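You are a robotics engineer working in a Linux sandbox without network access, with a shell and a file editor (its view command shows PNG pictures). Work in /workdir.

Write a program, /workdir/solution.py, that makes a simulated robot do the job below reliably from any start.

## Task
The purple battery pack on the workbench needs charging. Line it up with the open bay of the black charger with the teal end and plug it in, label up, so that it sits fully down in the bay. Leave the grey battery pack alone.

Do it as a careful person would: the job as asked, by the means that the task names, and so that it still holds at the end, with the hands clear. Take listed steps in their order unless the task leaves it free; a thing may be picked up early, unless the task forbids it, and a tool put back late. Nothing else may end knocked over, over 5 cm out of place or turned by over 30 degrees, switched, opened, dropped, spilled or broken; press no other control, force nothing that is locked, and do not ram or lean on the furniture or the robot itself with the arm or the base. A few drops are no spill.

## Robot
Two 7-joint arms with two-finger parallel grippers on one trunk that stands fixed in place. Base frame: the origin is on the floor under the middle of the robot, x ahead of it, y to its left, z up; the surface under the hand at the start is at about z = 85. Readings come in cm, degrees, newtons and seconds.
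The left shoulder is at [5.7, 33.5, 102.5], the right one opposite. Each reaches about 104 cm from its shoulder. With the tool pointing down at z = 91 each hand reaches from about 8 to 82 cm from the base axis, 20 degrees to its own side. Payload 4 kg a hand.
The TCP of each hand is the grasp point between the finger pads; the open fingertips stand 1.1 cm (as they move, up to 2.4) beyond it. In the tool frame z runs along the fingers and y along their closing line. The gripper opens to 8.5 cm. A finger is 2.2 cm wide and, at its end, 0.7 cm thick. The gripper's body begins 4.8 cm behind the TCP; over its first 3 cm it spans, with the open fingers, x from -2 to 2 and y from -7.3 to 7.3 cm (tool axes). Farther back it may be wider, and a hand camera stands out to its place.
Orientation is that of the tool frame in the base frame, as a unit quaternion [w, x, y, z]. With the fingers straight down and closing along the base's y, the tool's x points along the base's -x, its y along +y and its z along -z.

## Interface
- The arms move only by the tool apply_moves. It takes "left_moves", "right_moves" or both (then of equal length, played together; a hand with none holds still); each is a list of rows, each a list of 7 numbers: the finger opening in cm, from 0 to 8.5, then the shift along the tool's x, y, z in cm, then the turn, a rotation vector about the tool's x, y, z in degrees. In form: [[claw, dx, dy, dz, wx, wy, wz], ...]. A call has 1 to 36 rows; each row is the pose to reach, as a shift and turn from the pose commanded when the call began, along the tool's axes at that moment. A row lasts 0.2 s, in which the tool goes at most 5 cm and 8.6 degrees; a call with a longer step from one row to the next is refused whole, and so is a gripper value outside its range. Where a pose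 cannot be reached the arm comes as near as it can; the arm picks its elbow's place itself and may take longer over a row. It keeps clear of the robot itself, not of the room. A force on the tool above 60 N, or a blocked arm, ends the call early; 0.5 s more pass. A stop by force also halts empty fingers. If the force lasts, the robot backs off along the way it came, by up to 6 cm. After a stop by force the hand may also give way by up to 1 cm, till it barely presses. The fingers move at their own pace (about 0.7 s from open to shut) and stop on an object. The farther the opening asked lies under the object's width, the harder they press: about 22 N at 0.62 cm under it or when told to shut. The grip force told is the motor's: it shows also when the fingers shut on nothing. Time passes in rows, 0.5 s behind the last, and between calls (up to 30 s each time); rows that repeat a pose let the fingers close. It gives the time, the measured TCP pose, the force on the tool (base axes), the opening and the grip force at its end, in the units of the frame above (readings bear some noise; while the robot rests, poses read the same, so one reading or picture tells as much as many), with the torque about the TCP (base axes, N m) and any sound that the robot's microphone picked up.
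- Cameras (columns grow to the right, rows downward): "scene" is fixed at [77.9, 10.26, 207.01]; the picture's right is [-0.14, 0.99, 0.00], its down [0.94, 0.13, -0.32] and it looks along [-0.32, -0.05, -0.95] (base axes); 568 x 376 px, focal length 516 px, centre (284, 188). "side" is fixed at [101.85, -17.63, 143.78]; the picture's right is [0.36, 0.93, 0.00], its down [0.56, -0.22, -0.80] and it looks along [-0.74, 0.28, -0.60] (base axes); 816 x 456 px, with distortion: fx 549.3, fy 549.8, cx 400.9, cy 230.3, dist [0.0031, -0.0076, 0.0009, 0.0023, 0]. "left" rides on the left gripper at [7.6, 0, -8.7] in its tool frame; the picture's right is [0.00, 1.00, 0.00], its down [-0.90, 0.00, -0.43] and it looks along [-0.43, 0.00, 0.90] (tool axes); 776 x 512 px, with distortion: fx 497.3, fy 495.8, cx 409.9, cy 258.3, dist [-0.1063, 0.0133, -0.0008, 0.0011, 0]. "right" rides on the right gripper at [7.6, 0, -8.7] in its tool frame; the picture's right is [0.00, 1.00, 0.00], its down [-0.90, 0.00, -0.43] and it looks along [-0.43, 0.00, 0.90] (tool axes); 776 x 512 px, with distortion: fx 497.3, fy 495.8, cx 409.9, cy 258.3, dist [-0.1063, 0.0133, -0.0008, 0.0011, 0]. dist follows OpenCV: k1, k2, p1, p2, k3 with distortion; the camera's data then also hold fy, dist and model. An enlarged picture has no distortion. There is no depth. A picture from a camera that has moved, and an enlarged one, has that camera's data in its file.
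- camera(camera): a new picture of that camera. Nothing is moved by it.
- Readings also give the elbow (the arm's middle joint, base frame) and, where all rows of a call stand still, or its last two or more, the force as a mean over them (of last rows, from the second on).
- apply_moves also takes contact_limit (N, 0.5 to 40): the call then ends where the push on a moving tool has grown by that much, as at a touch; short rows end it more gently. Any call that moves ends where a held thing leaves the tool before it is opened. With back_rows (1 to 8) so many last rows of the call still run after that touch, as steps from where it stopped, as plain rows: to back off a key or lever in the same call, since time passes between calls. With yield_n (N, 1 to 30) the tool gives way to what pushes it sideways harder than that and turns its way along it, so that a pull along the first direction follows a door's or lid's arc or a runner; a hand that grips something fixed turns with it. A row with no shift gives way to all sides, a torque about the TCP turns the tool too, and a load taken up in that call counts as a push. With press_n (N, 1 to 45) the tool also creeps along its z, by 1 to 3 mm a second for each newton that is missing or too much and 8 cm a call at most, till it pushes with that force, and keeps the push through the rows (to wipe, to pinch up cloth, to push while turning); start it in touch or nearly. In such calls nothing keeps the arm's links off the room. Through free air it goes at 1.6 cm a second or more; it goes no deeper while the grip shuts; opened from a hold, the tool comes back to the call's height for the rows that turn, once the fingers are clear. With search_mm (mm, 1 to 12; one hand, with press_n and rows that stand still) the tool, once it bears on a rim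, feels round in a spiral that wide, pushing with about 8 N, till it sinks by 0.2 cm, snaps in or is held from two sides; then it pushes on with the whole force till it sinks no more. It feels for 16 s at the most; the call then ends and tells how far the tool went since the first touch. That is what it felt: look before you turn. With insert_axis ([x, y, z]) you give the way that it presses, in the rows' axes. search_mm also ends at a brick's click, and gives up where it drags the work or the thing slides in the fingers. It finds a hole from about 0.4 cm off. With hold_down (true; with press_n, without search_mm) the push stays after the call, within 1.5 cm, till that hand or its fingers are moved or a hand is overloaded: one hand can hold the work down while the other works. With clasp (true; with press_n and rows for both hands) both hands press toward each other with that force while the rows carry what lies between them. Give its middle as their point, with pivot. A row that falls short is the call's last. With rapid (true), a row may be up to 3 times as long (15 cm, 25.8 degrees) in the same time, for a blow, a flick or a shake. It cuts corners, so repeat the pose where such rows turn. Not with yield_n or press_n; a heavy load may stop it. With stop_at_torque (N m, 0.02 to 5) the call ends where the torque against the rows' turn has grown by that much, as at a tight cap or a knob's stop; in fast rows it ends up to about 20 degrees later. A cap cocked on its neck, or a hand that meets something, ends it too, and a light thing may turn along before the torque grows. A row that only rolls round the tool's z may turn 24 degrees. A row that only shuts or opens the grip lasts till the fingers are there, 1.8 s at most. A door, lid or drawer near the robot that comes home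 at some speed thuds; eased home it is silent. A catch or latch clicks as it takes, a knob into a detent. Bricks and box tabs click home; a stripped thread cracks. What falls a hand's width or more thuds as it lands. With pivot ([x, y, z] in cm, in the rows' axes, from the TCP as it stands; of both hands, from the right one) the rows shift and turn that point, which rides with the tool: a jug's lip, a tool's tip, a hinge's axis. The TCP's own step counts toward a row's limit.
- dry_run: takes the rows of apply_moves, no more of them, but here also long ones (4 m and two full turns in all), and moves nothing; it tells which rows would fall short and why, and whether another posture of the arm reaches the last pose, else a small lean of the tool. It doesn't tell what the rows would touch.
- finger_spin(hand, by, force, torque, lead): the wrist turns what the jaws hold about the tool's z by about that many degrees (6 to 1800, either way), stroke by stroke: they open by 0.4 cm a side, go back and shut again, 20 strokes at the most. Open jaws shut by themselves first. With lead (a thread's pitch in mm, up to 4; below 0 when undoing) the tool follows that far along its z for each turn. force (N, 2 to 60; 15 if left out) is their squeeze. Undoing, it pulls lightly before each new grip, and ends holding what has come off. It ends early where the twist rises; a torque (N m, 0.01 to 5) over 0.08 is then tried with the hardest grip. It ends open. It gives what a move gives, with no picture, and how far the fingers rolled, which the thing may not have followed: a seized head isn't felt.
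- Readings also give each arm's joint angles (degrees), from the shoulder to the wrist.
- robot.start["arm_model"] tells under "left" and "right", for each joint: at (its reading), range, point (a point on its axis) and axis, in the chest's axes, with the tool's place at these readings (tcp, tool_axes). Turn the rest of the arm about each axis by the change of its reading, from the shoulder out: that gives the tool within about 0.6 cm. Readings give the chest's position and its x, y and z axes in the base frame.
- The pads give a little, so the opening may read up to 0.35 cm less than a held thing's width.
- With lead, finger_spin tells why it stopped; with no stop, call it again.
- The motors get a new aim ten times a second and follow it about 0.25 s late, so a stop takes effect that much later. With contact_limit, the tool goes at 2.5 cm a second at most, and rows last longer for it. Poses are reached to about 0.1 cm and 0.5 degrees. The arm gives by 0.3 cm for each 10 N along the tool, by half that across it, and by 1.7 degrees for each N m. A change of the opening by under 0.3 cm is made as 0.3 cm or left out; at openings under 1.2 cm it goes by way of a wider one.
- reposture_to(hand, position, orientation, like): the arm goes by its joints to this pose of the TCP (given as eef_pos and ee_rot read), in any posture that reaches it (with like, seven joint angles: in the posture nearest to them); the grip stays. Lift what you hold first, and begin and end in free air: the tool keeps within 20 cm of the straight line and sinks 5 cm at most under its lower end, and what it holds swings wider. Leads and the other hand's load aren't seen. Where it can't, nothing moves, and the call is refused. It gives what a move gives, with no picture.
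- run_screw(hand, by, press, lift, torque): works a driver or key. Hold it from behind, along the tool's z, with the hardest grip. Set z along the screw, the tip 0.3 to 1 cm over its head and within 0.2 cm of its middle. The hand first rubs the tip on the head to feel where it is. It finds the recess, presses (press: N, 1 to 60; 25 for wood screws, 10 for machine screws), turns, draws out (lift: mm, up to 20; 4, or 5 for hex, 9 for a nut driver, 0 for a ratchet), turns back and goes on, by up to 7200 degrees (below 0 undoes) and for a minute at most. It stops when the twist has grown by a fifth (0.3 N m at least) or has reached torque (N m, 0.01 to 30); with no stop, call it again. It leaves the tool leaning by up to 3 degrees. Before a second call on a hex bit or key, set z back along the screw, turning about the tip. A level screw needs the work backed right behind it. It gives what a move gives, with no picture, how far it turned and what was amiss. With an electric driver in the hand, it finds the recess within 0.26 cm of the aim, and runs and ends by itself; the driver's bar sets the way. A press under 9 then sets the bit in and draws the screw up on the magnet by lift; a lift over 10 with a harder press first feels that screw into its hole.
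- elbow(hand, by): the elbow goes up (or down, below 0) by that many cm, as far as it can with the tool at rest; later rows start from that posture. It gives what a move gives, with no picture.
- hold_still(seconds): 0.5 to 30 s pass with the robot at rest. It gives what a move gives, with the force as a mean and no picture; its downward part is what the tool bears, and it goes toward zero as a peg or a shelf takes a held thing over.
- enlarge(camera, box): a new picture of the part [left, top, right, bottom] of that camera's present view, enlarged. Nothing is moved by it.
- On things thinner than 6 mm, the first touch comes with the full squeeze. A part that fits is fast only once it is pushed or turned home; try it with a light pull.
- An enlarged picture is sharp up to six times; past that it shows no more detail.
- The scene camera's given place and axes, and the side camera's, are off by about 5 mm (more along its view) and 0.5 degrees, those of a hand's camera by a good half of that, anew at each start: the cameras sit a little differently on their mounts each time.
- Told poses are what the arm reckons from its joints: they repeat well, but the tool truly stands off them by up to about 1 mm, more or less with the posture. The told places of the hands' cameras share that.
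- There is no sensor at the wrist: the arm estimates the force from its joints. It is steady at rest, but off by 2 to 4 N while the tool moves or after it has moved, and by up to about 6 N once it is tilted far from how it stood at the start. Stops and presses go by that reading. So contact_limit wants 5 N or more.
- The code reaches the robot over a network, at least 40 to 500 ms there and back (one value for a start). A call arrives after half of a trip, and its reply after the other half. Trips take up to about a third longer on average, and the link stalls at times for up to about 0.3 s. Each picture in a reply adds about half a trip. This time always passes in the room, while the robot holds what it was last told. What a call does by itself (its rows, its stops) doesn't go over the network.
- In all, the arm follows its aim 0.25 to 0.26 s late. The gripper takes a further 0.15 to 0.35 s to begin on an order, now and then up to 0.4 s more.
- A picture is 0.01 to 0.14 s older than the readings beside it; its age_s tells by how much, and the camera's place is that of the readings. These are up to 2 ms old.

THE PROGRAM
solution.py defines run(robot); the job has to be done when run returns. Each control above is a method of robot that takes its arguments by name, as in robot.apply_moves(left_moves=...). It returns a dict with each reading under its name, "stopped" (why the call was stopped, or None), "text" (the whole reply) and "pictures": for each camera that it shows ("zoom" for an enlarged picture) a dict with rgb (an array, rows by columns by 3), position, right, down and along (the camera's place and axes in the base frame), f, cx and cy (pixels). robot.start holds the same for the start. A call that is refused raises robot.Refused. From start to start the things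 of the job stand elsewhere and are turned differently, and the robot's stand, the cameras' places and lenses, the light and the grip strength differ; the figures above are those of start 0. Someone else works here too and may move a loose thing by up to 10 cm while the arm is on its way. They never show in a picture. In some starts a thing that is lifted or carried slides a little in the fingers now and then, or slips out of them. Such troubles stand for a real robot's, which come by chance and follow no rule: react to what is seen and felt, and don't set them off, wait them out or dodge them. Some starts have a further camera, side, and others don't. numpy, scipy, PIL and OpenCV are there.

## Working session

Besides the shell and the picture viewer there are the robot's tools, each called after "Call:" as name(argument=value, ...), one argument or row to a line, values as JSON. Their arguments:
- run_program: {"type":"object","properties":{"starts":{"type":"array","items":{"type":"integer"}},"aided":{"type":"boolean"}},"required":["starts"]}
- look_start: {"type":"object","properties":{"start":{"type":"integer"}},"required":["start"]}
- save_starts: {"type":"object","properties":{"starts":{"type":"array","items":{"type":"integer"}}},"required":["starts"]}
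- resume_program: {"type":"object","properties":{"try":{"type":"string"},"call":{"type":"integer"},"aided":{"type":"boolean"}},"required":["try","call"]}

Start 0 reads:
clock: 0.0
left_eef_pos: [47.45, 26.44, 109.39]
left_ee_rot: [-0.001, 0.0, 1.0, -0.001]
left_ft_force: [0.0, 0.0, 0.0]
left_torque: [0.0, 0.0, 0.0]
left_opening: 8.52
left_finger_force: 0.0
left_joint angles: [-29.7, 24.5, -60.3, 79.0, 21.0, 88.5, 151.2]
left_elbow: [20.29, 42.22, 140.99]
right_eef_pos: [43.37, -15.31, 111.58]
right_ee_rot: [0.001, -0.001, 1.0, 0.001]
right_ft_force: [0.0, 0.0, 0.0]
right_torque: [0.0, 0.0, 0.0]
right_opening: 8.52
right_finger_force: 0.0
right_joint angles: [1.2, 16.4, -33.6, 77.1, 9.0, 89.0, 146.2]
right_elbow: [17.61, -33.41, 142.9]
chest position: [0.01, -0.01, 102.5]
chest axes: [[1.0, 0.0004, 0.0], [-0.0004, 1.0, 0.0], [0.0, 0.0, 1.0]]
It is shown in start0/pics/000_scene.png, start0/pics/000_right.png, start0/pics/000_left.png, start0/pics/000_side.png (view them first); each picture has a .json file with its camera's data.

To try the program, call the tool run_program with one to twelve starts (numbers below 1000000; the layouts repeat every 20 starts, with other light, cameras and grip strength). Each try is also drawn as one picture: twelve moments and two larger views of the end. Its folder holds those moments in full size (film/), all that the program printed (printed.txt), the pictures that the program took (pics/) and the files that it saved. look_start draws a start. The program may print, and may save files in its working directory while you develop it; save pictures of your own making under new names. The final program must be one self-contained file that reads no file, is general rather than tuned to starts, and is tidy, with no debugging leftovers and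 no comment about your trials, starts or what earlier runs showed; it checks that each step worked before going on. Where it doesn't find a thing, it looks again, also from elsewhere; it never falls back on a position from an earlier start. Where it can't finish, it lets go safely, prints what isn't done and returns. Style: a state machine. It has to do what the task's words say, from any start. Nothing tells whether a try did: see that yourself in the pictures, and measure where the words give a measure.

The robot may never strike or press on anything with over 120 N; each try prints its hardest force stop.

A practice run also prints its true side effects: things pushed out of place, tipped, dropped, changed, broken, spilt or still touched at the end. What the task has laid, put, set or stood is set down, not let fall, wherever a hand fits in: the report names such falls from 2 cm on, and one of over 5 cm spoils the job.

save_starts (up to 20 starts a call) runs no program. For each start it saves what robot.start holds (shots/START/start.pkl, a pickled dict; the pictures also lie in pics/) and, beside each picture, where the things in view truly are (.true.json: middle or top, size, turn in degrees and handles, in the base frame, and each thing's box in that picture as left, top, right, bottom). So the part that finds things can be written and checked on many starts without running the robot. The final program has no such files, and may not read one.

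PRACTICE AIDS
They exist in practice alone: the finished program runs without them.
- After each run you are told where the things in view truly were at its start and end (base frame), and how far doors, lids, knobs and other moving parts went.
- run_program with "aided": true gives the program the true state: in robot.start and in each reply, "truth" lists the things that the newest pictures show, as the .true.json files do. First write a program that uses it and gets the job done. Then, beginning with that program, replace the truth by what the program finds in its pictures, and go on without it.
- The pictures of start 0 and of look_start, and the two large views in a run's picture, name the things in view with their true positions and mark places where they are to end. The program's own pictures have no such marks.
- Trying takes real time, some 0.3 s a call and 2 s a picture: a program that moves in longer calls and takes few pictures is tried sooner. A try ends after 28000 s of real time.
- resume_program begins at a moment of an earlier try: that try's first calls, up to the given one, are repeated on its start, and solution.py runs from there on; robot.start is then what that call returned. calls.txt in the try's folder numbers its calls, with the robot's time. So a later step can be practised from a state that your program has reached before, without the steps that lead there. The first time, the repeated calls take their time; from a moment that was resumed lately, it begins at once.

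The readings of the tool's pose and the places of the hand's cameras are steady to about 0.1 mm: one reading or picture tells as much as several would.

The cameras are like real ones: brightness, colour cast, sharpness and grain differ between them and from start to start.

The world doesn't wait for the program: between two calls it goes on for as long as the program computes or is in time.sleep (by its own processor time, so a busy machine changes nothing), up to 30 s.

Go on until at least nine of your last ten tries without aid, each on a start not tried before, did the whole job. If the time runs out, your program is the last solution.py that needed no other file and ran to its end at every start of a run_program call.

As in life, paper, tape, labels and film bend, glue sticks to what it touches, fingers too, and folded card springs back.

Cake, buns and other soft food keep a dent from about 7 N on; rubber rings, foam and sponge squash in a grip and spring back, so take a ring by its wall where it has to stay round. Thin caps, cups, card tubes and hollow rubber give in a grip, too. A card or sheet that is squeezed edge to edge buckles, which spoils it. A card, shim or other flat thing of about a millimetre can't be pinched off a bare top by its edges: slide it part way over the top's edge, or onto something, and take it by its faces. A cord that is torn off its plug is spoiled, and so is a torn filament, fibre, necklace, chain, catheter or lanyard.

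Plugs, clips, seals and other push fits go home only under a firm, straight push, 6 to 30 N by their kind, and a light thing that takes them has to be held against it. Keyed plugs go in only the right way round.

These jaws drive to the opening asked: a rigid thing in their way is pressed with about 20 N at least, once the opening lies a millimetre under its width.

```bash
cd /workdir; ls -laR . | head -50; cat start0/pics/*.json; nproc; python3 -c "import cv2, scipy, numpy; print(cv2.__version__, scipy.__version__, numpy.__version__)"
```

```text
.:
total 16
drwxr-xr-x  4 agent agent 4096 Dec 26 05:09 .
drwxr-xr-x 22 root  root  4096 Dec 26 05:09 ..
drwxr-xr-x  2 agent agent 4096 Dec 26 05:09 pics
drwxr-xr-x  3 agent agent 4096 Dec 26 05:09 start0

./pics:
total 8
drwxr-xr-x 2 agent agent 4096 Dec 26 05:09 .
drwxr-xr-x 4 agent agent 4096 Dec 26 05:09 ..

./start0:
total 12
drwxr-xr-x 3 agent agent 4096 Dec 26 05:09 .
drwxr-xr-x 4 agent agent 4096 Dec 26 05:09 ..
drwxr-xr-x 2 agent agent 4096 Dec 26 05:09 pics

./start0/pics:
total 1896
drwxr-xr-x 2 agent agent   4096 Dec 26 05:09 .
drwxr-xr-x 3 agent agent   4096 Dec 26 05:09 ..
-rw-r--r-- 1 agent agent    271 Jan  1  1970 000_left.json
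-rw-r--r-- 1 agent agent 486928 Jan  1  1970 000_left.png
-rw-r--r-- 1 agent agent    274 Jan  1  1970 000_right.json
-rw-r--r-- 1 agent agent 499570 Jan  1  1970 000_right.png
-rw-r--r-- 1 agent agent    193 Jan  1  1970 000_scene.json
-rw-r--r-- 1 agent agent 344091 Jan  1  1970 000_scene.png
-rw-r--r-- 1 agent agent    273 Jan  1  1970 000_side.json
-rw-r--r-- 1 agent agent 579392 Jan  1  1970 000_side.png
{"position": [39.97, 26.41, 118.08], "right": [-0.0011, 1.0, -0.0028], "down": [0.9038, 0.0022, 0.428], "along": [0.428, -0.002, -0.9038], "f": 497.3, "cx": 409.9, "cy": 258.3, "fy": 495.8, "dist": [-0.1063, 0.0133, -0.0008, 0.0011, 0], "model": "radial", "age_s": 0.019}{"position": [35.69, -15.41, 120.19], "right": [-0.0028, 1.0, -0.0006], "down": [0.9023, 0.0027, 0.4311], "along": [0.4311, 0.0007, -0.9023], "f": 497.3, "cx": 409.9, "cy": 258.3, "fy": 495.8, "dist": [-0.1063, 0.0133, -0.0008, 0.0011, 0], "model": "radial", "age_s": 0.049}{"position": [77.9, 10.26, 207.01], "right": [-0.14, 0.9901, 0.0], "down": [0.9373, 0.1325, -0.3224], "along": [-0.3192, -0.0451, -0.9466], "f": 516.5, "cx": 284.0, "cy": 188.0, "age_s": 0.111}{"position": [101.85, -17.63, 143.78], "right": [0.3571, 0.934, 0.0], "down": [0.5648, -0.2159, -0.7965], "along": [-0.744, 0.2845, -0.6046], "f": 549.3, "cx": 400.9, "cy": 230.3, "fy": 549.8, "dist": [0.0031, -0.0076, 0.0009, 0.0023, 0], "model": "radial", "age_s": 0.115}2
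4.12.0 1.16.1 2.3.5
```

View /workdir/start0/pics/000_scene.png

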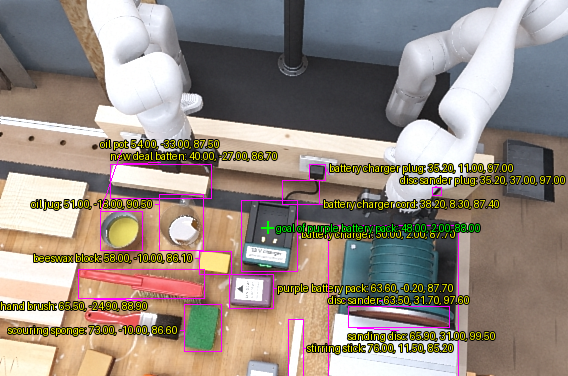

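View /workdir/start0/pics/000_side.png

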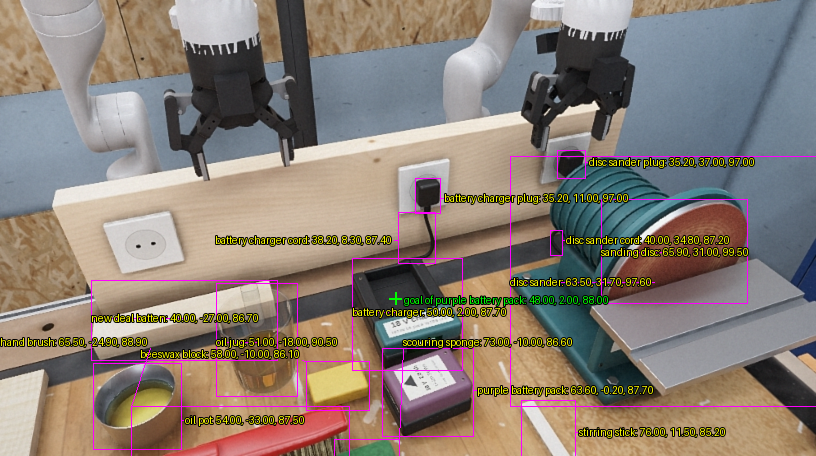

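View /workdir/start0/pics/000_left.png

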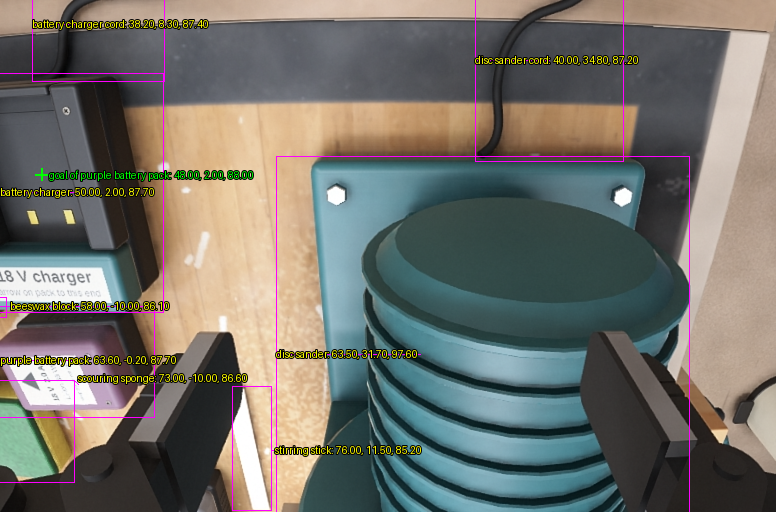

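View /workdir/start0/pics/000_right.png

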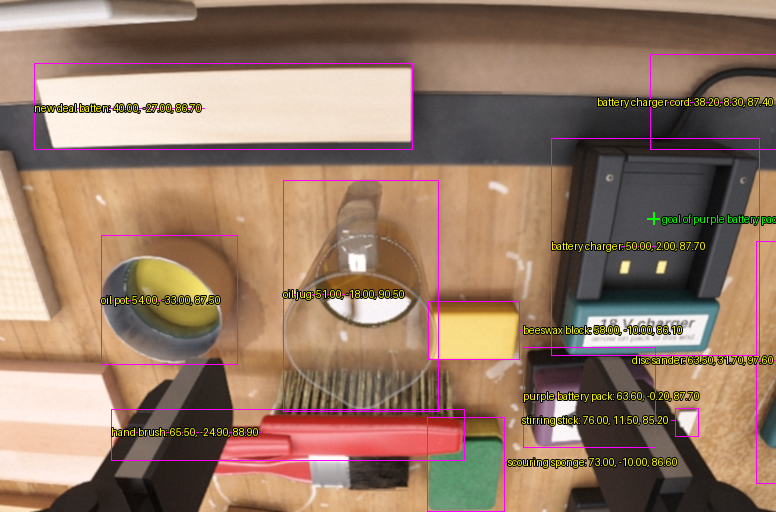

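Call:
save_starts(
  starts=[0,1,2,3,4,5,6,7,8,9,10,11,12,13,14,15,16,17,18,19],
)

```text
shots/0: start.pkl, pics/000_scene.true.json, pics/000_right.true.json, pics/000_left.true.json, pics/000_side.true.json
shots/1: start.pkl, pics/000_scene.true.json, pics/000_right.true.json, pics/000_left.true.json, pics/000_side.true.json
shots/2: start.pkl, pics/000_scene.true.json, pics/000_right.true.json, pics/000_left.true.json, pics/000_side.true.json
shots/3: start.pkl, pics/000_scene.true.json, pics/000_right.true.json, pics/000_left.true.json, pics/000_side.true.json
shots/4: start.pkl, pics/000_scene.true.json, pics/000_right.true.json, pics/000_left.true.json, pics/000_side.true.json
shots/5: start.pkl, pics/000_scene.true.json, pics/000_right.true.json, pics/000_left.true.json, pics/000_side.true.json
shots/6: start.pkl, pics/000_scene.true.json, pics/000_right.true.json, pics/000_left.true.json, pics/000_side.true.json
shots/7: start.pkl, pics/000_scene.true.json, pics/000_right.true.json, pics/000_left.true.json, pics/000_side.true.json
shots/8: start.pkl, pics/000_scene.true.json, pics/000_right.true.json, pics/000_left.true.json, pics/000_side.true.json
shots/9: start.pkl, pics/000_scene.true.json, pics/000_right.true.json, pics/000_left.true.json, pics/000_side.true.json
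shots/10: start.pkl, pics/000_scene.true.json, pics/000_right.true.json, pics/000_left.true.json, pics/000_side.true.json
shots/11: start.pkl, pics/000_scene.true.json, pics/000_right.true.json, pics/000_left.true.json, pics/000_side.true.json
shots/12: start.pkl, pics/000_scene.true.json, pics/000_right.true.json, pics/000_left.true.json, pics/000_side.true.json
shots/13: start.pkl, pics/000_scene.true.json, pics/000_right.true.json, pics/000_left.true.json, pics/000_side.true.json
shots/14: start.pkl, pics/000_scene.true.json, pics/000_right.true.json, pics/000_left.true.json, pics/000_side.true.json
shots/15: start.pkl, pics/000_scene.true.json, pics/000_right.true.json, pics/000_left.true.json, pics/000_side.true.json
shots/16: start.pkl, pics/000_scene.true.json, pics/000_right.true.json, pics/000_left.true.json, pics/000_side.true.json
shots/17: start.pkl, pics/000_scene.true.json, pics/000_right.true.json, pics/000_left.true.json, pics/000_side.true.json
shots/18: start.pkl, pics/000_scene.true.json, pics/000_right.true.json, pics/000_left.true.json, pics/000_side.true.json
shots/19: start.pkl, pics/000_scene.true.json, pics/000_right.true.json, pics/000_left.true.json, pics/000_side.true.json
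```

```bash
cd /workdir; ls shots/0 shots/0/pics shots/1/pics; cat shots/0/pics/000_scene.true.json; echo; python3 -c "
import pickle
s=pickle.load(open('shots/0/start.pkl','rb'))
for k,v in s.items():
    if k=='pictures':
        for c,p in v.items(): print(c,{a:(b if a!='rgb' else b.shape) for a,b in p.items()})
    else: print(k,repr(v))
"
```

```text
shots/0:
pics
start.pkl

shots/0/pics:
000_left.json
000_left.png
000_left.true.json
000_right.json
000_right.png
000_right.true.json
000_scene.json
000_scene.png
000_scene.true.json
000_side.json
000_side.png
000_side.true.json

shots/1/pics:
000_left.json
000_left.png
000_left.true.json
000_right.json
000_right.png
000_right.true.json
000_scene.json
000_scene.png
000_scene.true.json
000_side.json
000_side.png
000_side.true.json
{"time_s": 0.0, "things": [{"name": "purple battery pack", "centre": [63.6, -0.2, 87.7], "size": [6.6, 9.3, 5.4], "yaw": 4.0, "tilt": 0, "foot_top_z": [85.0, 90.4], "box": [229, 274, 273, 308]}, {"name": "charger bay", "top": [48.0, 2.0, 88.0], "size": [7.2, 9.9], "yaw": 90.0}, {"name": "disc sander plug", "centre": [35.2, 37.0, 97.0], "size": [3.6, 4.0, 4.3], "yaw": 90.0, "tilt": 90, "foot_top_z": [95.0, 99.0], "box": [432, 187, 441, 195]}, {"name": "disc sander", "centre": [63.5, 31.7, 97.6], "size": [26.3, 31.0, 25.3], "yaw": 90.0, "tilt": 0, "foot_top_z": [85.0, 110.3], "box": [328, 225, 458, 376]}, {"name": "sanding disc", "centre": [65.9, 31.0, 99.5], "moves": "turns", "axis": [1.0, 0.0, 0.0], "pivot": [66.0, 31.0, 99.5], "now": -0.0, "shut_open": [0.0, 360.0], "box": [348, 306, 449, 327]}, {"name": "oil jug", "centre": [51.0, -18.0, 90.5], "size": [12.8, 9.0, 11.0], "yaw": -180.0, "tilt": 0, "foot_top_z": [85.0, 96.0], "handles": [[45.2, -18.0, 91.0]], "box": [159, 194, 203, 250]}, {"name":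 "battery charger plug", "centre": [35.2, 11.0, 97.0], "size": [3.6, 4.0, 4.3], "yaw": 90.0, "tilt": 90, "foot_top_z": [95.0, 99.0], "box": [309, 164, 325, 180]}, {"name": "disc sander cord", "centre": [40.0, 34.8, 87.2], "corners": [[36.3, 36.8, 93.3], [47.8, 31.0, 86.4], [47.8, 31.0, 86.4], [36.6, 37.6, 87.7]], "top_z": 94.0}, {"name": "new deal batten", "centre": [40.0, -27.0, 86.7], "size": [24.0, 4.5, 3.4], "yaw": 90.0, "tilt": 0, "foot_top_z": [85.0, 88.4], "box": [110, 164, 211, 198]}, {"name": "beeswax block", "centre": [58.0, -10.0, 86.1], "size": [7.0, 4.5, 2.2], "yaw": 90.0, "tilt": 0, "foot_top_z": [85.0, 87.2], "box": [199, 251, 231, 274]}, {"name": "battery charger cord", "centre": [38.2, 8.3, 87.4], "corners": [[36.1, 10.8, 93.4], [42.4, 2.0, 86.2], [42.4, 2.0, 86.2], [37.2, 11.8, 87.1]], "top_z": 94.0, "box": [282, 180, 319, 204]}, {"name": "battery charger", "centre": [50.0, 2.0, 87.7], "size": [11.0, 15.0, 5.5], "yaw": 90.0, "tilt": 0, "foot_top_z": [85.0, 90.5], "box": [241, 200, 297, 271]}, {"name": "hand brush", "centre": [65.5, -24.9, 88.9], "size": [28.4, 3.6, 7.8], "yaw": 90.0, "tilt": 0, "foot_top_z": [85.0, 92.8], "handles": [[65.5, -33.4, 91.3]], "box": [78, 269, 204, 298]}, {"name": "oil pot", "centre": [54.0, -33.0, 87.5], "size": [9.0, 8.8, 5.0], "yaw": 90.0, "tilt": 0, "foot_top_z": [85.0, 90.0], "box": [100, 211, 142, 250]}, {"name": "scouring sponge", "centre": [73.0, -10.0, 86.6], "corners": [[68.5, -7.0, 87.9], [68.5, -13.0, 85.3], [77.5, -13.0, 85.3], [77.5, -7.0, 85.3]], "top_z": 88.2, "box": [184, 304, 221, 351]}, {"name": "stirring stick", "centre": [76.0, 11.5, 85.2], "size": [1.8, 16.0, 0.5], "yaw": 90.0, "tilt": 0, "foot_top_z": [85.0, 85.5], "box": [288, 319, 303, 376]}]}
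stopped None
text 'clock: 0.0\nleft_eef_pos: [47.45, 26.44, 109.39]\nleft_ee_rot: [-0.001, 0.0, 1.0, -0.001]\nleft_ft_force: [0.0, 0.0, 0.0]\nleft_torque: [0.0, 0.0, 0.0]\nleft_opening: 8.52\nleft_finger_force: 0.0\nleft_joint angles: [-29.7, 24.5, -60.3, 79.0, 21.0, 88.5, 151.2]\nleft_elbow: [20.29, 42.22, 140.99]\nright_eef_pos: [43.37, -15.31, 111.58]\nright_ee_rot: [0.001, -0.001, 1.0, 0.001]\nright_ft_force: [0.0, 0.0, 0.0]\nright_torque: [0.0, 0.0, 0.0]\nright_opening: 8.52\nright_finger_force: 0.0\nright_joint angles: [1.2, 16.4, -33.6, 77.1, 9.0, 89.0, 146.2]\nright_elbow: [17.61, -33.41, 142.9]\nchest position: [0.01, -0.01, 102.5]\nchest axes: [[1.0, 0.0004, 0.0], [-0.0004, 1.0, 0.0], [0.0, 0.0, 1.0]]'
clock 0.0
left_eef_pos [47.45, 26.44, 109.39]
left_ee_rot [-0.001, 0.0, 1.0, -0.001]
left_ft_force [0.0, 0.0, 0.0]
left_torque [0.0, 0.0, 0.0]
left_opening 8.52
left_finger_force 0.0
left_joint angles [-29.7, 24.5, -60.3, 79.0, 21.0, 88.5, 151.2]
left_elbow [20.29, 42.22, 140.99]
right_eef_pos [43.37, -15.31, 111.58]
right_ee_rot [0.001, -0.001, 1.0, 0.001]
right_ft_force [0.0, 0.0, 0.0]
right_torque [0.0, 0.0, 0.0]
right_opening 8.52
right_finger_force 0.0
right_joint angles [1.2, 16.4, -33.6, 77.1, 9.0, 89.0, 146.2]
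right_elbow [17.61, -33.41, 142.9]
chest position [0.01, -0.01, 102.5]
chest axes [[1.0, 0.0004, 0.0], [-0.0004, 1.0, 0.0], [0.0, 0.0, 1.0]]
scene {'position': array([ 77.9 ,  10.26, 207.01]), 'right': array([-0.14  ,  0.9901,  0.    ]), 'down': array([ 0.9373,  0.1325, -0.3224]), 'along': array([-0.3192, -0.0451, -0.9466]), 'f': 516.5, 'cx': 284.0, 'cy': 188.0, 'age_s': 0.111, 'rgb': (376, 568, 3)}
right {'position': array([ 35.69, -15.41, 120.19]), 'right': array([-2.8e-03,  1.0e+00, -6.0e-04]), 'down': array([0.9023, 0.0027, 0.4311]), 'along': array([ 4.311e-01,  7.000e-04, -9.023e-01]), 'f': 497.3, 'cx': 409.9, 'cy': 258.3, 'fy': 495.8, 'dist': array([-0.1063,  0.0133, -0.0008,  0.0011,  0.    ]), 'model': 'radial', 'age_s': 0.049, 'rgb': (512, 776, 3)}
left {'position': array([ 39.97,  26.41, 118.08]), 'right': array([-0.0011,  1.    , -0.0028]), 'down': array([0.9038, 0.0022, 0.428 ]), 'along': array([ 0.428 , -0.002 , -0.9038]), 'f': 497.3, 'cx': 409.9, 'cy': 258.3, 'fy': 495.8, 'dist': array([-0.1063,  0.0133, -0.0008,  0.0011,  0.    ]), 'model': 'radial', 'age_s': 0.019, 'rgb': (512, 776, 3)}
side {'position': array([101.85, -17.63, 143.78]), 'right': array([0.3571, 0.934 , 0.    ]), 'down': array([ 0.5648, -0.2159, -0.7965]), 'along': array([-0.744 ,  0.2845, -0.6046]), 'f': 549.3, 'cx': 400.9, 'cy': 230.3, 'fy': 549.8, 'dist': array([ 0.0031, -0.0076,  0.0009,  0.0023,  0.    ]), 'model': 'radial', 'age_s': 0.115, 'rgb': (456, 816, 3)}
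arm_model {'left': {'at': [-29.73, 24.51, -60.33, 78.98, 21.04, 88.48, 151.19], 'range': [[-175.0, 175.0], [-126.0, 126.0], [-175.0, 175.0], [2.0, 145.0], [-175.0, 175.0], [-117.0, 117.0], [-175.0, 175.0]], 'point': [[6.0, 33.0, -12.84], [5.73, 33.47, 0.0], [13.0, 38.35, 19.14], [20.29, 42.15, 38.52], [38.26, 31.58, 38.17], [47.53, 26.45, 37.88], [47.5, 26.42, 21.14]], 'axis': [[0.0, 0.0, -1.0], [-0.4959, 0.8684, 0.0], [0.3602, 0.2057, 0.9099], [0.4412, 0.8219, -0.3604], [0.8757, -0.4821, -0.0275], [0.4823, 0.876, -0.0016], [-0.0015, -0.001, -1.0]], 'slides': [False, False, False, False, False, False, False], 'tcp': [47.47, 26.41, 6.93], 'tool_axes': [[-1.0, 0.0003, 0.0015], [0.0003, 1.0, -0.001], [-0.0015, -0.001, -1.0]]}, 'right': {'at': [1.16, 16.44, -33.63, 77.13, 9.02, 88.97, 146.23], 'range': [[-175.0, 175.0], [-126.0, 126.0], [-175.0, 175.0], [2.0, 145.0], [-175.0, 175.0], [-117.0, 117.0], [-175.0, 175.0]], 'point': [[6.0, -33.0, -12.84], [6.01, -33.54, 0.0], [11.98, -34.05, 20.18], [17.58, -33.41, 40.46], [34.54, -21.28, 40.22], [43.33, -15.37, 40.05], [43.34, -15.34, 23.3]], 'axis': [[0.0, 0.0, 1.0], [-0.0202, 0.9998, 0.0], [-0.2829, -0.0057, -0.9591], [-0.5479, 0.8218, 0.1567], [-0.8305, -0.5568, 0.0161], [-0.5568, 0.8306, -0.0001], [-0.0016, -0.0009, 1.0]], 'slides': [False, False, False, False, False, False, False], 'tcp': [43.37, -15.33, 9.1], 'tool_axes': [[-1.0, -0.0011, -0.0016], [-0.0011, 1.0, 0.0009], [0.0016, 0.0009, -1.0]]}}
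```

```bash
cd /workdir; cat > /tmp/l.py <<'E'
import pickle, json, glob
for i in range(20):
    s=pickle.load(open(f'shots/{i}/start.pkl','rb'))
    th={}
    for f in glob.glob(f'shots/{i}/pics/*.true.json'):
        for t in json.load(open(f))['things']: th[t['name']]=t
    print(i, s['left_eef_pos'], s['right_eef_pos'], s['chest position'], list(s['pictures']), s['pictures']['scene']['position'], s['pictures']['scene']['rgb'].shape, s['pictures']['scene']['f'], s['pictures']['left']['rgb'].shape,s['pictures']['left']['f'])
    for n,t in th.items():
        if ('pack' in n or 'charger' in n) and 'cord' not in n and 'plug' not in n: print('    ',n,{k:v for k,v in t.items() if k not in('name','box')})
    print('     ',[n for n in th if 'pack' not in n and 'charger' not in n])
E
python3 /tmp/l.py
python3 -c "
from PIL import Image
for k in range(2):
    W=Image.new('RGB',(568*3,376*4))
    for j in range(10):
        i=k*10+j
        im=Image.open(f'shots/{i}/pics/000_scene.png').resize((568,376))
        W.paste(im,((j%3)*568,(j//3)*376))
    W.save(f'/tmp/scene{k}.png')
"
```

```text
0 [47.45, 26.44, 109.39] [43.37, -15.31, 111.58] [0.01, -0.01, 102.5] ['scene', 'right', 'left', 'side'] [ 77.9   10.26 207.01] (376, 568, 3) 516.5 (512, 776, 3) 497.3
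     purple battery pack {'centre': [63.6, -0.2, 87.7], 'size': [6.6, 9.3, 5.4], 'yaw': 4.0, 'tilt': 0, 'foot_top_z': [85.0, 90.4]}
     charger bay {'top': [48.0, 2.0, 88.0], 'size': [7.2, 9.9], 'yaw': 90.0}
     battery charger {'centre': [50.0, 2.0, 87.7], 'size': [11.0, 15.0, 5.5], 'yaw': 90.0, 'tilt': 0, 'foot_top_z': [85.0, 90.5]}
      ['disc sander plug', 'disc sander', 'sanding disc', 'oil jug', 'disc sander cord', 'new deal batten', 'beeswax block', 'hand brush', 'oil pot', 'scouring sponge', 'stirring stick']
1 [41.58, 19.58, 115.05] [42.34, -18.0, 113.35] [0.0, 0.01, 102.48] ['scene', 'right', 'left', 'side'] [ 75.9   -3.03 171.01] (376, 568, 3) 414.1 (512, 776, 3) 497.3
     purple battery pack {'centre': [67.0, -0.7, 87.7], 'size': [6.6, 9.3, 5.4], 'yaw': -1.0, 'tilt': 0, 'foot_top_z': [85.0, 90.4]}
     charger bay {'top': [48.1, -3.0, 88.0], 'size': [7.2, 9.9], 'yaw': 90.0}
     battery charger {'centre': [50.0, -3.0, 87.7], 'size': [11.0, 15.0, 5.5], 'yaw': 90.0, 'tilt': 0, 'foot_top_z': [85.0, 90.5]}
      ['disc sander plug', 'oil jug', 'disc sander', 'sanding disc', 'disc sander cord', 'new deal batten', 'beeswax block', 'hand brush', 'oil pot', 'scouring sponge', 'paint brush']
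2 [43.42, 15.04, 110.58] [40.08, -22.53, 111.19] [-0.01, -0.0, 102.47] ['scene', 'right', 'left', 'side'] [ 66.31  -7.49 173.78] (376, 568, 3) 419.5 (512, 776, 3) 497.3
     purple battery pack {'centre': [65.5, -0.5, 87.7], 'size': [6.6, 9.3, 5.4], 'yaw': 98.0, 'tilt': 0, 'foot_top_z': [85.0, 90.4]}
     charger bay {'top': [48.1, -3.0, 88.0], 'size': [7.2, 9.9], 'yaw': 90.0}
     battery charger {'centre': [50.0, -3.0, 87.7], 'size': [11.0, 15.0, 5.5], 'yaw': 90.0, 'tilt': 0, 'foot_top_z': [85.0, 90.5]}
      ['disc sander plug', 'oil jug', 'disc sander', 'new deal batten', 'sanding disc', 'disc sander cord', 'beeswax block', 'oil pot', 'hand brush', 'scouring sponge', 'stirring stick']
3 [40.8, 21.2, 116.27] [42.95, -16.49, 113.33] [-0.01, 0.0, 102.48] ['scene', 'right', 'left', 'side'] [ 65.69   2.45 175.09] (376, 568, 3) 406.5 (512, 776, 3) 497.3
     purple battery pack {'centre': [63.0, 1.4, 87.7], 'size': [6.6, 9.3, 5.4], 'yaw': 37.0, 'tilt': 0, 'foot_top_z': [85.0, 90.4]}
     charger bay {'top': [43.0, 2.0, 88.0], 'size': [7.2, 9.9], 'yaw': 90.0}
     battery charger {'centre': [45.0, 2.0, 87.7], 'size': [11.0, 15.0, 5.5], 'yaw': 90.0, 'tilt': 0, 'foot_top_z': [85.0, 90.5]}
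      ['oil jug', 'disc sander plug', 'sanding disc', 'disc sander', 'hand brush', 'new deal batten', 'beeswax block', 'oil pot', 'disc sander cord', 'scouring sponge', 'paint brush']
4 [43.17, 15.74, 113.52] [39.54, -23.59, 111.96] [0.01, -0.01, 102.47] ['scene', 'right', 'left', 'side'] [ 72.61   8.5  173.58] (376, 568, 3) 511.2 (512, 776, 3) 497.3
     purple battery pack {'centre': [67.9, -6.3, 87.7], 'size': [6.6, 9.3, 5.4], 'yaw': 34.0, 'tilt': 0, 'foot_top_z': [85.0, 90.4]}
     charger bay {'top': [48.1, -8.0, 88.0], 'size': [7.2, 9.9], 'yaw': 90.0}
     battery charger {'centre': [50.0, -8.0, 87.7], 'size': [11.0, 15.0, 5.5], 'yaw': 90.0, 'tilt': 0, 'foot_top_z': [85.0, 90.5]}
      ['disc sander plug', 'oil jug', 'disc sander', 'sanding disc', 'disc sander cord', 'new deal batten', 'beeswax block', 'hand brush', 'oil pot', 'scouring sponge', 'paint brush']
5 [34.93, 13.96, 119.5] [42.35, -18.1, 114.25] [-0.0, -0.0, 102.48] ['scene', 'right', 'left', 'side'] [ 74.09   1.24 172.22] (376, 568, 3) 411.2 (512, 776, 3) 497.3
     purple battery pack {'centre': [66.5, -0.5, 87.7], 'size': [6.6, 9.3, 5.4], 'yaw': -30.0, 'tilt': 0, 'foot_top_z': [85.0, 90.4]}
     charger bay {'top': [48.1, -3.0, 88.0], 'size': [7.2, 9.9], 'yaw': 90.0}
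     battery charger {'centre': [50.0, -3.0, 87.7], 'size': [11.0, 15.0, 5.5], 'yaw': 90.0, 'tilt': 0, 'foot_top_z': [85.0, 90.5]}
      ['oil jug', 'disc sander plug', 'new deal batten', 'beeswax block', 'hand brush', 'oil pot', 'disc sander cord', 'disc sander', 'sanding disc', 'scouring sponge', 'paint brush']
6 [40.85, 21.14, 115.03] [42.16, -18.37, 112.83] [0.01, -0.0, 102.48] ['scene', 'right', 'left', 'side'] [ 69.68  -8.88 169.51] (376, 568, 3) 507.7 (512, 776, 3) 497.3
     purple battery pack {'centre': [61.5, 8.0, 87.7], 'size': [6.6, 9.3, 5.4], 'yaw': -89.0, 'tilt': 0, 'foot_top_z': [85.0, 90.4]}
     charger bay {'top': [48.1, -3.0, 88.0], 'size': [7.2, 9.9], 'yaw': 90.0}
     battery charger {'centre': [50.0, -3.0, 87.7], 'size': [11.0, 15.0, 5.5], 'yaw': 90.0, 'tilt': 0, 'foot_top_z': [85.0, 90.5]}
      ['disc sander plug', 'oil jug', 'disc sander', 'disc sander cord', 'new deal batten', 'sanding disc', 'beeswax block', 'hand brush', 'oil pot', 'scouring sponge', 'paint brush']
7 [43.5, 15.02, 113.1] [35.54, -12.37, 115.24] [0.0, -0.01, 102.48] ['scene', 'right', 'left', 'side'] [ 67.27 -16.81 172.17] (376, 568, 3) 439.3 (512, 776, 3) 497.3
     purple battery pack {'centre': [62.7, -0.4, 87.7], 'size': [6.6, 9.3, 5.4], 'yaw': -63.0, 'tilt': 0, 'foot_top_z': [85.0, 90.4]}
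     charger bay {'top': [43.0, 2.0, 88.0], 'size': [7.2, 9.9], 'yaw': 90.0}
     battery charger {'centre': [45.0, 2.0, 87.7], 'size': [11.0, 15.0, 5.5], 'yaw': 90.0, 'tilt': 0, 'foot_top_z': [85.0, 90.5]}
      ['sanding disc', 'disc sander', 'oil jug', 'disc sander plug', 'new deal batten', 'disc sander cord', 'beeswax block', 'hand brush', 'oil pot', 'stirring stick', 'scouring sponge']
8 [42.75, 17.09, 110.07] [42.85, -16.71, 111.31] [0.0, -0.01, 102.48] ['scene', 'right', 'left', 'side'] [ 64.74 -15.7  172.98] (376, 568, 3) 445.5 (512, 776, 3) 497.3
     purple battery pack {'centre': [62.6, -2.9, 87.7], 'size': [6.6, 9.3, 5.4], 'yaw': 94.0, 'tilt': 0, 'foot_top_z': [85.0, 90.4]}
     charger bay {'top': [43.0, -3.0, 88.0], 'size': [7.2, 9.9], 'yaw': 90.0}
     battery charger {'centre': [45.0, -3.0, 87.7], 'size': [11.0, 15.0, 5.5], 'yaw': 90.0, 'tilt': 0, 'foot_top_z': [85.0, 90.5]}
      ['disc sander', 'oil jug', 'sanding disc', 'disc sander plug', 'beeswax block', 'disc sander cord', 'hand brush', 'new deal batten', 'oil pot', 'scouring sponge', 'paint brush']
9 [34.56, 14.88, 118.17] [42.56, -17.45, 112.75] [-0.0, 0.0, 102.48] ['scene', 'right', 'left', 'side'] [ 62.64  -4.32 174.76] (376, 568, 3) 427.0 (512, 776, 3) 497.3
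     purple battery pack {'centre': [65.0, -2.9, 87.7], 'size': [6.6, 9.3, 5.4], 'yaw': -92.0, 'tilt': 0, 'foot_top_z': [85.0, 90.4]}
     charger bay {'top': [48.1, -3.0, 88.0], 'size': [7.2, 9.9], 'yaw': 90.0}
     battery charger {'centre': [50.0, -3.0, 87.7], 'size': [11.0, 15.0, 5.5], 'yaw': 90.0, 'tilt': 0, 'foot_top_z': [85.0, 90.5]}
      ['oil jug', 'disc sander plug', 'new deal batten', 'beeswax block', 'hand brush', 'disc sander cord', 'oil pot', 'disc sander', 'sanding disc', 'scouring sponge', 'paint brush']
10 [35.79, 11.53, 115.51] [40.74, -21.43, 113.56] [-0.02, 0.01, 102.47] ['scene', 'right', 'left', 'side'] [ 61.85   3.04 174.14] (376, 568, 3) 483.3 (512, 776, 3) 497.3
     purple battery pack {'centre': [60.9, -3.9, 87.7], 'size': [6.6, 9.3, 5.4], 'yaw': 38.0, 'tilt': 0, 'foot_top_z': [85.0, 90.4]}
     charger bay {'top': [43.1, -3.0, 88.0], 'size': [7.2, 9.9], 'yaw': 90.0}
     battery charger {'centre': [45.0, -3.0, 87.7], 'size': [11.0, 15.0, 5.5], 'yaw': 90.0, 'tilt': 0, 'foot_top_z': [85.0, 90.5]}
      ['oil jug', 'disc sander plug', 'new deal batten', 'beeswax block', 'hand brush', 'disc sander', 'oil pot', 'sanding disc', 'disc sander cord', 'scouring sponge', 'paint brush']
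11 [35.71, 11.96, 119.32] [41.57, -19.6, 111.57] [-0.01, -0.02, 102.48] ['scene', 'right', 'left', 'side'] [ 70.06   5.96 172.23] (376, 568, 3) 431.5 (512, 776, 3) 497.3
     purple battery pack {'centre': [66.3, -1.5, 87.7], 'size': [6.6, 9.3, 5.4], 'yaw': -166.0, 'tilt': 0, 'foot_top_z': [85.0, 90.4]}
     charger bay {'top': [48.1, -3.0, 88.0], 'size': [7.2, 9.9], 'yaw': 90.0}
     battery charger {'centre': [50.0, -3.0, 87.7], 'size': [11.0, 15.0, 5.5], 'yaw': 90.0, 'tilt': 0, 'foot_top_z': [85.0, 90.5]}
      ['oil jug', 'new deal batten', 'disc sander plug', 'beeswax block', 'hand brush', 'oil pot', 'disc sander cord', 'disc sander', 'sanding disc', 'scouring sponge', 'paint brush']
12 [35.98, 11.06, 116.77] [39.58, -23.27, 116.95] [-0.0, -0.0, 102.5] ['scene', 'right', 'left', 'side'] [ 72.29 -10.14 172.64] (376, 568, 3) 405.5 (512, 776, 3) 497.3
     purple battery pack {'centre': [65.9, -3.8, 87.7], 'size': [6.6, 9.3, 5.4], 'yaw': -48.0, 'tilt': 0, 'foot_top_z': [85.0, 90.4]}
     charger bay {'top': [48.0, -3.0, 88.0], 'size': [7.2, 9.9], 'yaw': 90.0}
     battery charger {'centre': [50.0, -3.0, 87.7], 'size': [11.0, 15.0, 5.5], 'yaw': 90.0, 'tilt': 0, 'foot_top_z': [85.0, 90.5]}
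      ['disc sander plug', 'oil jug', 'new deal batten', 'disc sander cord', 'disc sander', 'oil pot', 'beeswax block', 'hand brush', 'sanding disc']
13 [44.25, 12.5, 113.74] [33.88, -16.35, 117.63] [0.01, -0.02, 102.47] ['scene', 'right', 'left', 'side'] [ 64.78   3.3  172.75] (376, 568, 3) 471.4 (512, 776, 3) 497.3
     purple battery pack {'centre': [64.0, -1.3, 87.7], 'size': [6.6, 9.3, 5.4], 'yaw': 176.0, 'tilt': 0, 'foot_top_z': [85.0, 90.4]}
     charger bay {'top': [48.0, -3.0, 88.0], 'size': [7.2, 9.9], 'yaw': 90.0}
     battery charger {'centre': [50.0, -3.0, 87.7], 'size': [11.0, 15.0, 5.5], 'yaw': 90.0, 'tilt': 0, 'foot_top_z': [85.0, 90.5]}
      ['disc sander plug', 'disc sander', 'sanding disc', 'disc sander cord', 'oil jug', 'new deal batten', 'beeswax block', 'oil pot', 'hand brush', 'stirring stick']
14 [43.4, 15.11, 109.93] [44.66, -30.96, 111.1] [0.01, 0.01, 102.48] ['scene', 'right', 'left', 'side'] [ 64.68 -17.68 177.58] (376, 568, 3) 387.2 (512, 776, 3) 497.3
     purple battery pack {'centre': [71.1, -9.0, 87.7], 'size': [6.6, 9.3, 5.4], 'yaw': 150.0, 'tilt': 0, 'foot_top_z': [85.0, 90.4]}
     charger bay {'top': [48.1, -8.0, 88.0], 'size': [7.2, 9.9], 'yaw': 90.0}
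     battery charger {'centre': [50.0, -8.0, 87.7], 'size': [11.0, 15.0, 5.5], 'yaw': 90.0, 'tilt': 0, 'foot_top_z': [85.0, 90.5]}
      ['disc sander plug', 'oil jug', 'disc sander', 'disc sander cord', 'sanding disc', 'new deal batten', 'oil pot', 'hand brush', 'beeswax block', 'paint brush', 'scouring sponge']
15 [43.61, 14.55, 112.92] [37.71, -26.38, 113.94] [-0.02, -0.0, 102.45] ['scene', 'right', 'left', 'side'] [ 65.1   -3.43 174.37] (376, 568, 3) 439.5 (512, 776, 3) 497.3
     purple battery pack {'centre': [65.4, -8.0, 87.7], 'size': [6.6, 9.3, 5.4], 'yaw': 9.0, 'tilt': 0, 'foot_top_z': [85.0, 90.4]}
     charger bay {'top': [48.1, -8.0, 88.0], 'size': [7.2, 9.9], 'yaw': 90.0}
     battery charger {'centre': [50.0, -8.0, 87.7], 'size': [11.0, 15.0, 5.5], 'yaw': 90.0, 'tilt': 0, 'foot_top_z': [85.0, 90.5]}
      ['disc sander plug', 'disc sander', 'sanding disc', 'oil jug', 'disc sander cord', 'new deal batten', 'beeswax block', 'oil pot', 'hand brush', 'stirring stick']
16 [41.73, 19.23, 112.78] [34.72, -14.63, 117.43] [-0.0, -0.0, 102.47] ['scene', 'right', 'left', 'side'] [ 58.96   3.56 169.16] (376, 568, 3) 516.5 (512, 776, 3) 497.3
     purple battery pack {'centre': [50.8, 8.3, 87.7], 'size': [6.6, 9.3, 5.4], 'yaw': 94.0, 'tilt': 0, 'foot_top_z': [85.0, 90.4]}
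     charger bay {'top': [48.0, -3.0, 88.0], 'size': [7.2, 9.9], 'yaw': 90.0}
     battery charger {'centre': [50.0, -3.0, 87.7], 'size': [11.0, 15.0, 5.5], 'yaw': 90.0, 'tilt': 0, 'foot_top_z': [85.0, 90.5]}
      ['disc sander plug', 'disc sander', 'disc sander cord', 'sanding disc', 'oil jug', 'new deal batten', 'beeswax block', 'hand brush', 'oil pot']
17 [39.87, 23.07, 114.81] [44.07, -13.11, 109.61] [0.0, 0.01, 102.48] ['scene', 'right', 'left', 'side'] [ 50.05  -2.84 178.07] (376, 568, 3) 508.0 (512, 776, 3) 497.3
     purple battery pack {'centre': [65.8, 1.0, 87.7], 'size': [6.6, 9.3, 5.4], 'yaw': 133.0, 'tilt': 0, 'foot_top_z': [85.0, 90.4]}
     charger bay {'top': [48.0, 2.0, 88.0], 'size': [7.2, 9.9], 'yaw': 90.0}
     battery charger {'centre': [50.0, 2.0, 87.7], 'size': [11.0, 15.0, 5.5], 'yaw': 90.0, 'tilt': 0, 'foot_top_z': [85.0, 90.5]}
      ['oil jug', 'disc sander plug', 'new deal batten', 'beeswax block', 'hand brush', 'disc sander', 'disc sander cord', 'sanding disc', 'oil pot', 'scouring sponge', 'paint brush']
18 [44.41, 11.82, 110.85] [34.71, -14.46, 117.98] [-0.02, -0.01, 102.47] ['scene', 'right', 'left', 'side'] [ 56.55   9.17 175.94] (376, 568, 3) 516.5 (512, 776, 3) 497.3
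     purple battery pack {'centre': [62.3, -2.9, 87.7], 'size': [6.6, 9.3, 5.4], 'yaw': -77.0, 'tilt': 0, 'foot_top_z': [85.0, 90.4]}
     charger bay {'top': [43.0, -3.0, 88.0], 'size': [7.2, 9.9], 'yaw': 90.0}
     battery charger {'centre': [45.0, -3.0, 87.7], 'size': [11.0, 15.0, 5.5], 'yaw': 90.0, 'tilt': 0, 'foot_top_z': [85.0, 90.5]}
     grey battery pack {'centre': [78.0, 0.0, 87.7], 'size': [6.6, 9.3, 5.4], 'yaw': 90.0, 'tilt': 0, 'foot_top_z': [85.0, 90.4]}
      ['disc sander', 'sanding disc', 'disc sander plug', 'disc sander cord', 'oil jug', 'new deal batten', 'beeswax block', 'stirring stick', 'hand brush', 'oil pot']
19 [42.09, 18.23, 109.3] [40.48, -21.82, 115.37] [-0.0, 0.01, 102.47] ['scene', 'right', 'left', 'side'] [ 49.38  -8.46 177.67] (376, 568, 3) 516.5 (512, 776, 3) 497.3
     purple battery pack {'centre': [67.4, -0.6, 87.7], 'size': [6.6, 9.3, 5.4], 'yaw': 128.0, 'tilt': 0, 'foot_top_z': [85.0, 90.4]}
     charger bay {'top': [48.0, -3.0, 88.0], 'size': [7.2, 9.9], 'yaw': 90.0}
     battery charger {'centre': [50.0, -3.0, 87.7], 'size': [11.0, 15.0, 5.5], 'yaw': 90.0, 'tilt': 0, 'foot_top_z': [85.0, 90.5]}
      ['disc sander plug', 'disc sander', 'disc sander cord', 'sanding disc', 'oil jug', 'new deal batten', 'beeswax block', 'oil pot', 'hand brush', 'stirring stick', 'scouring sponge']
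```

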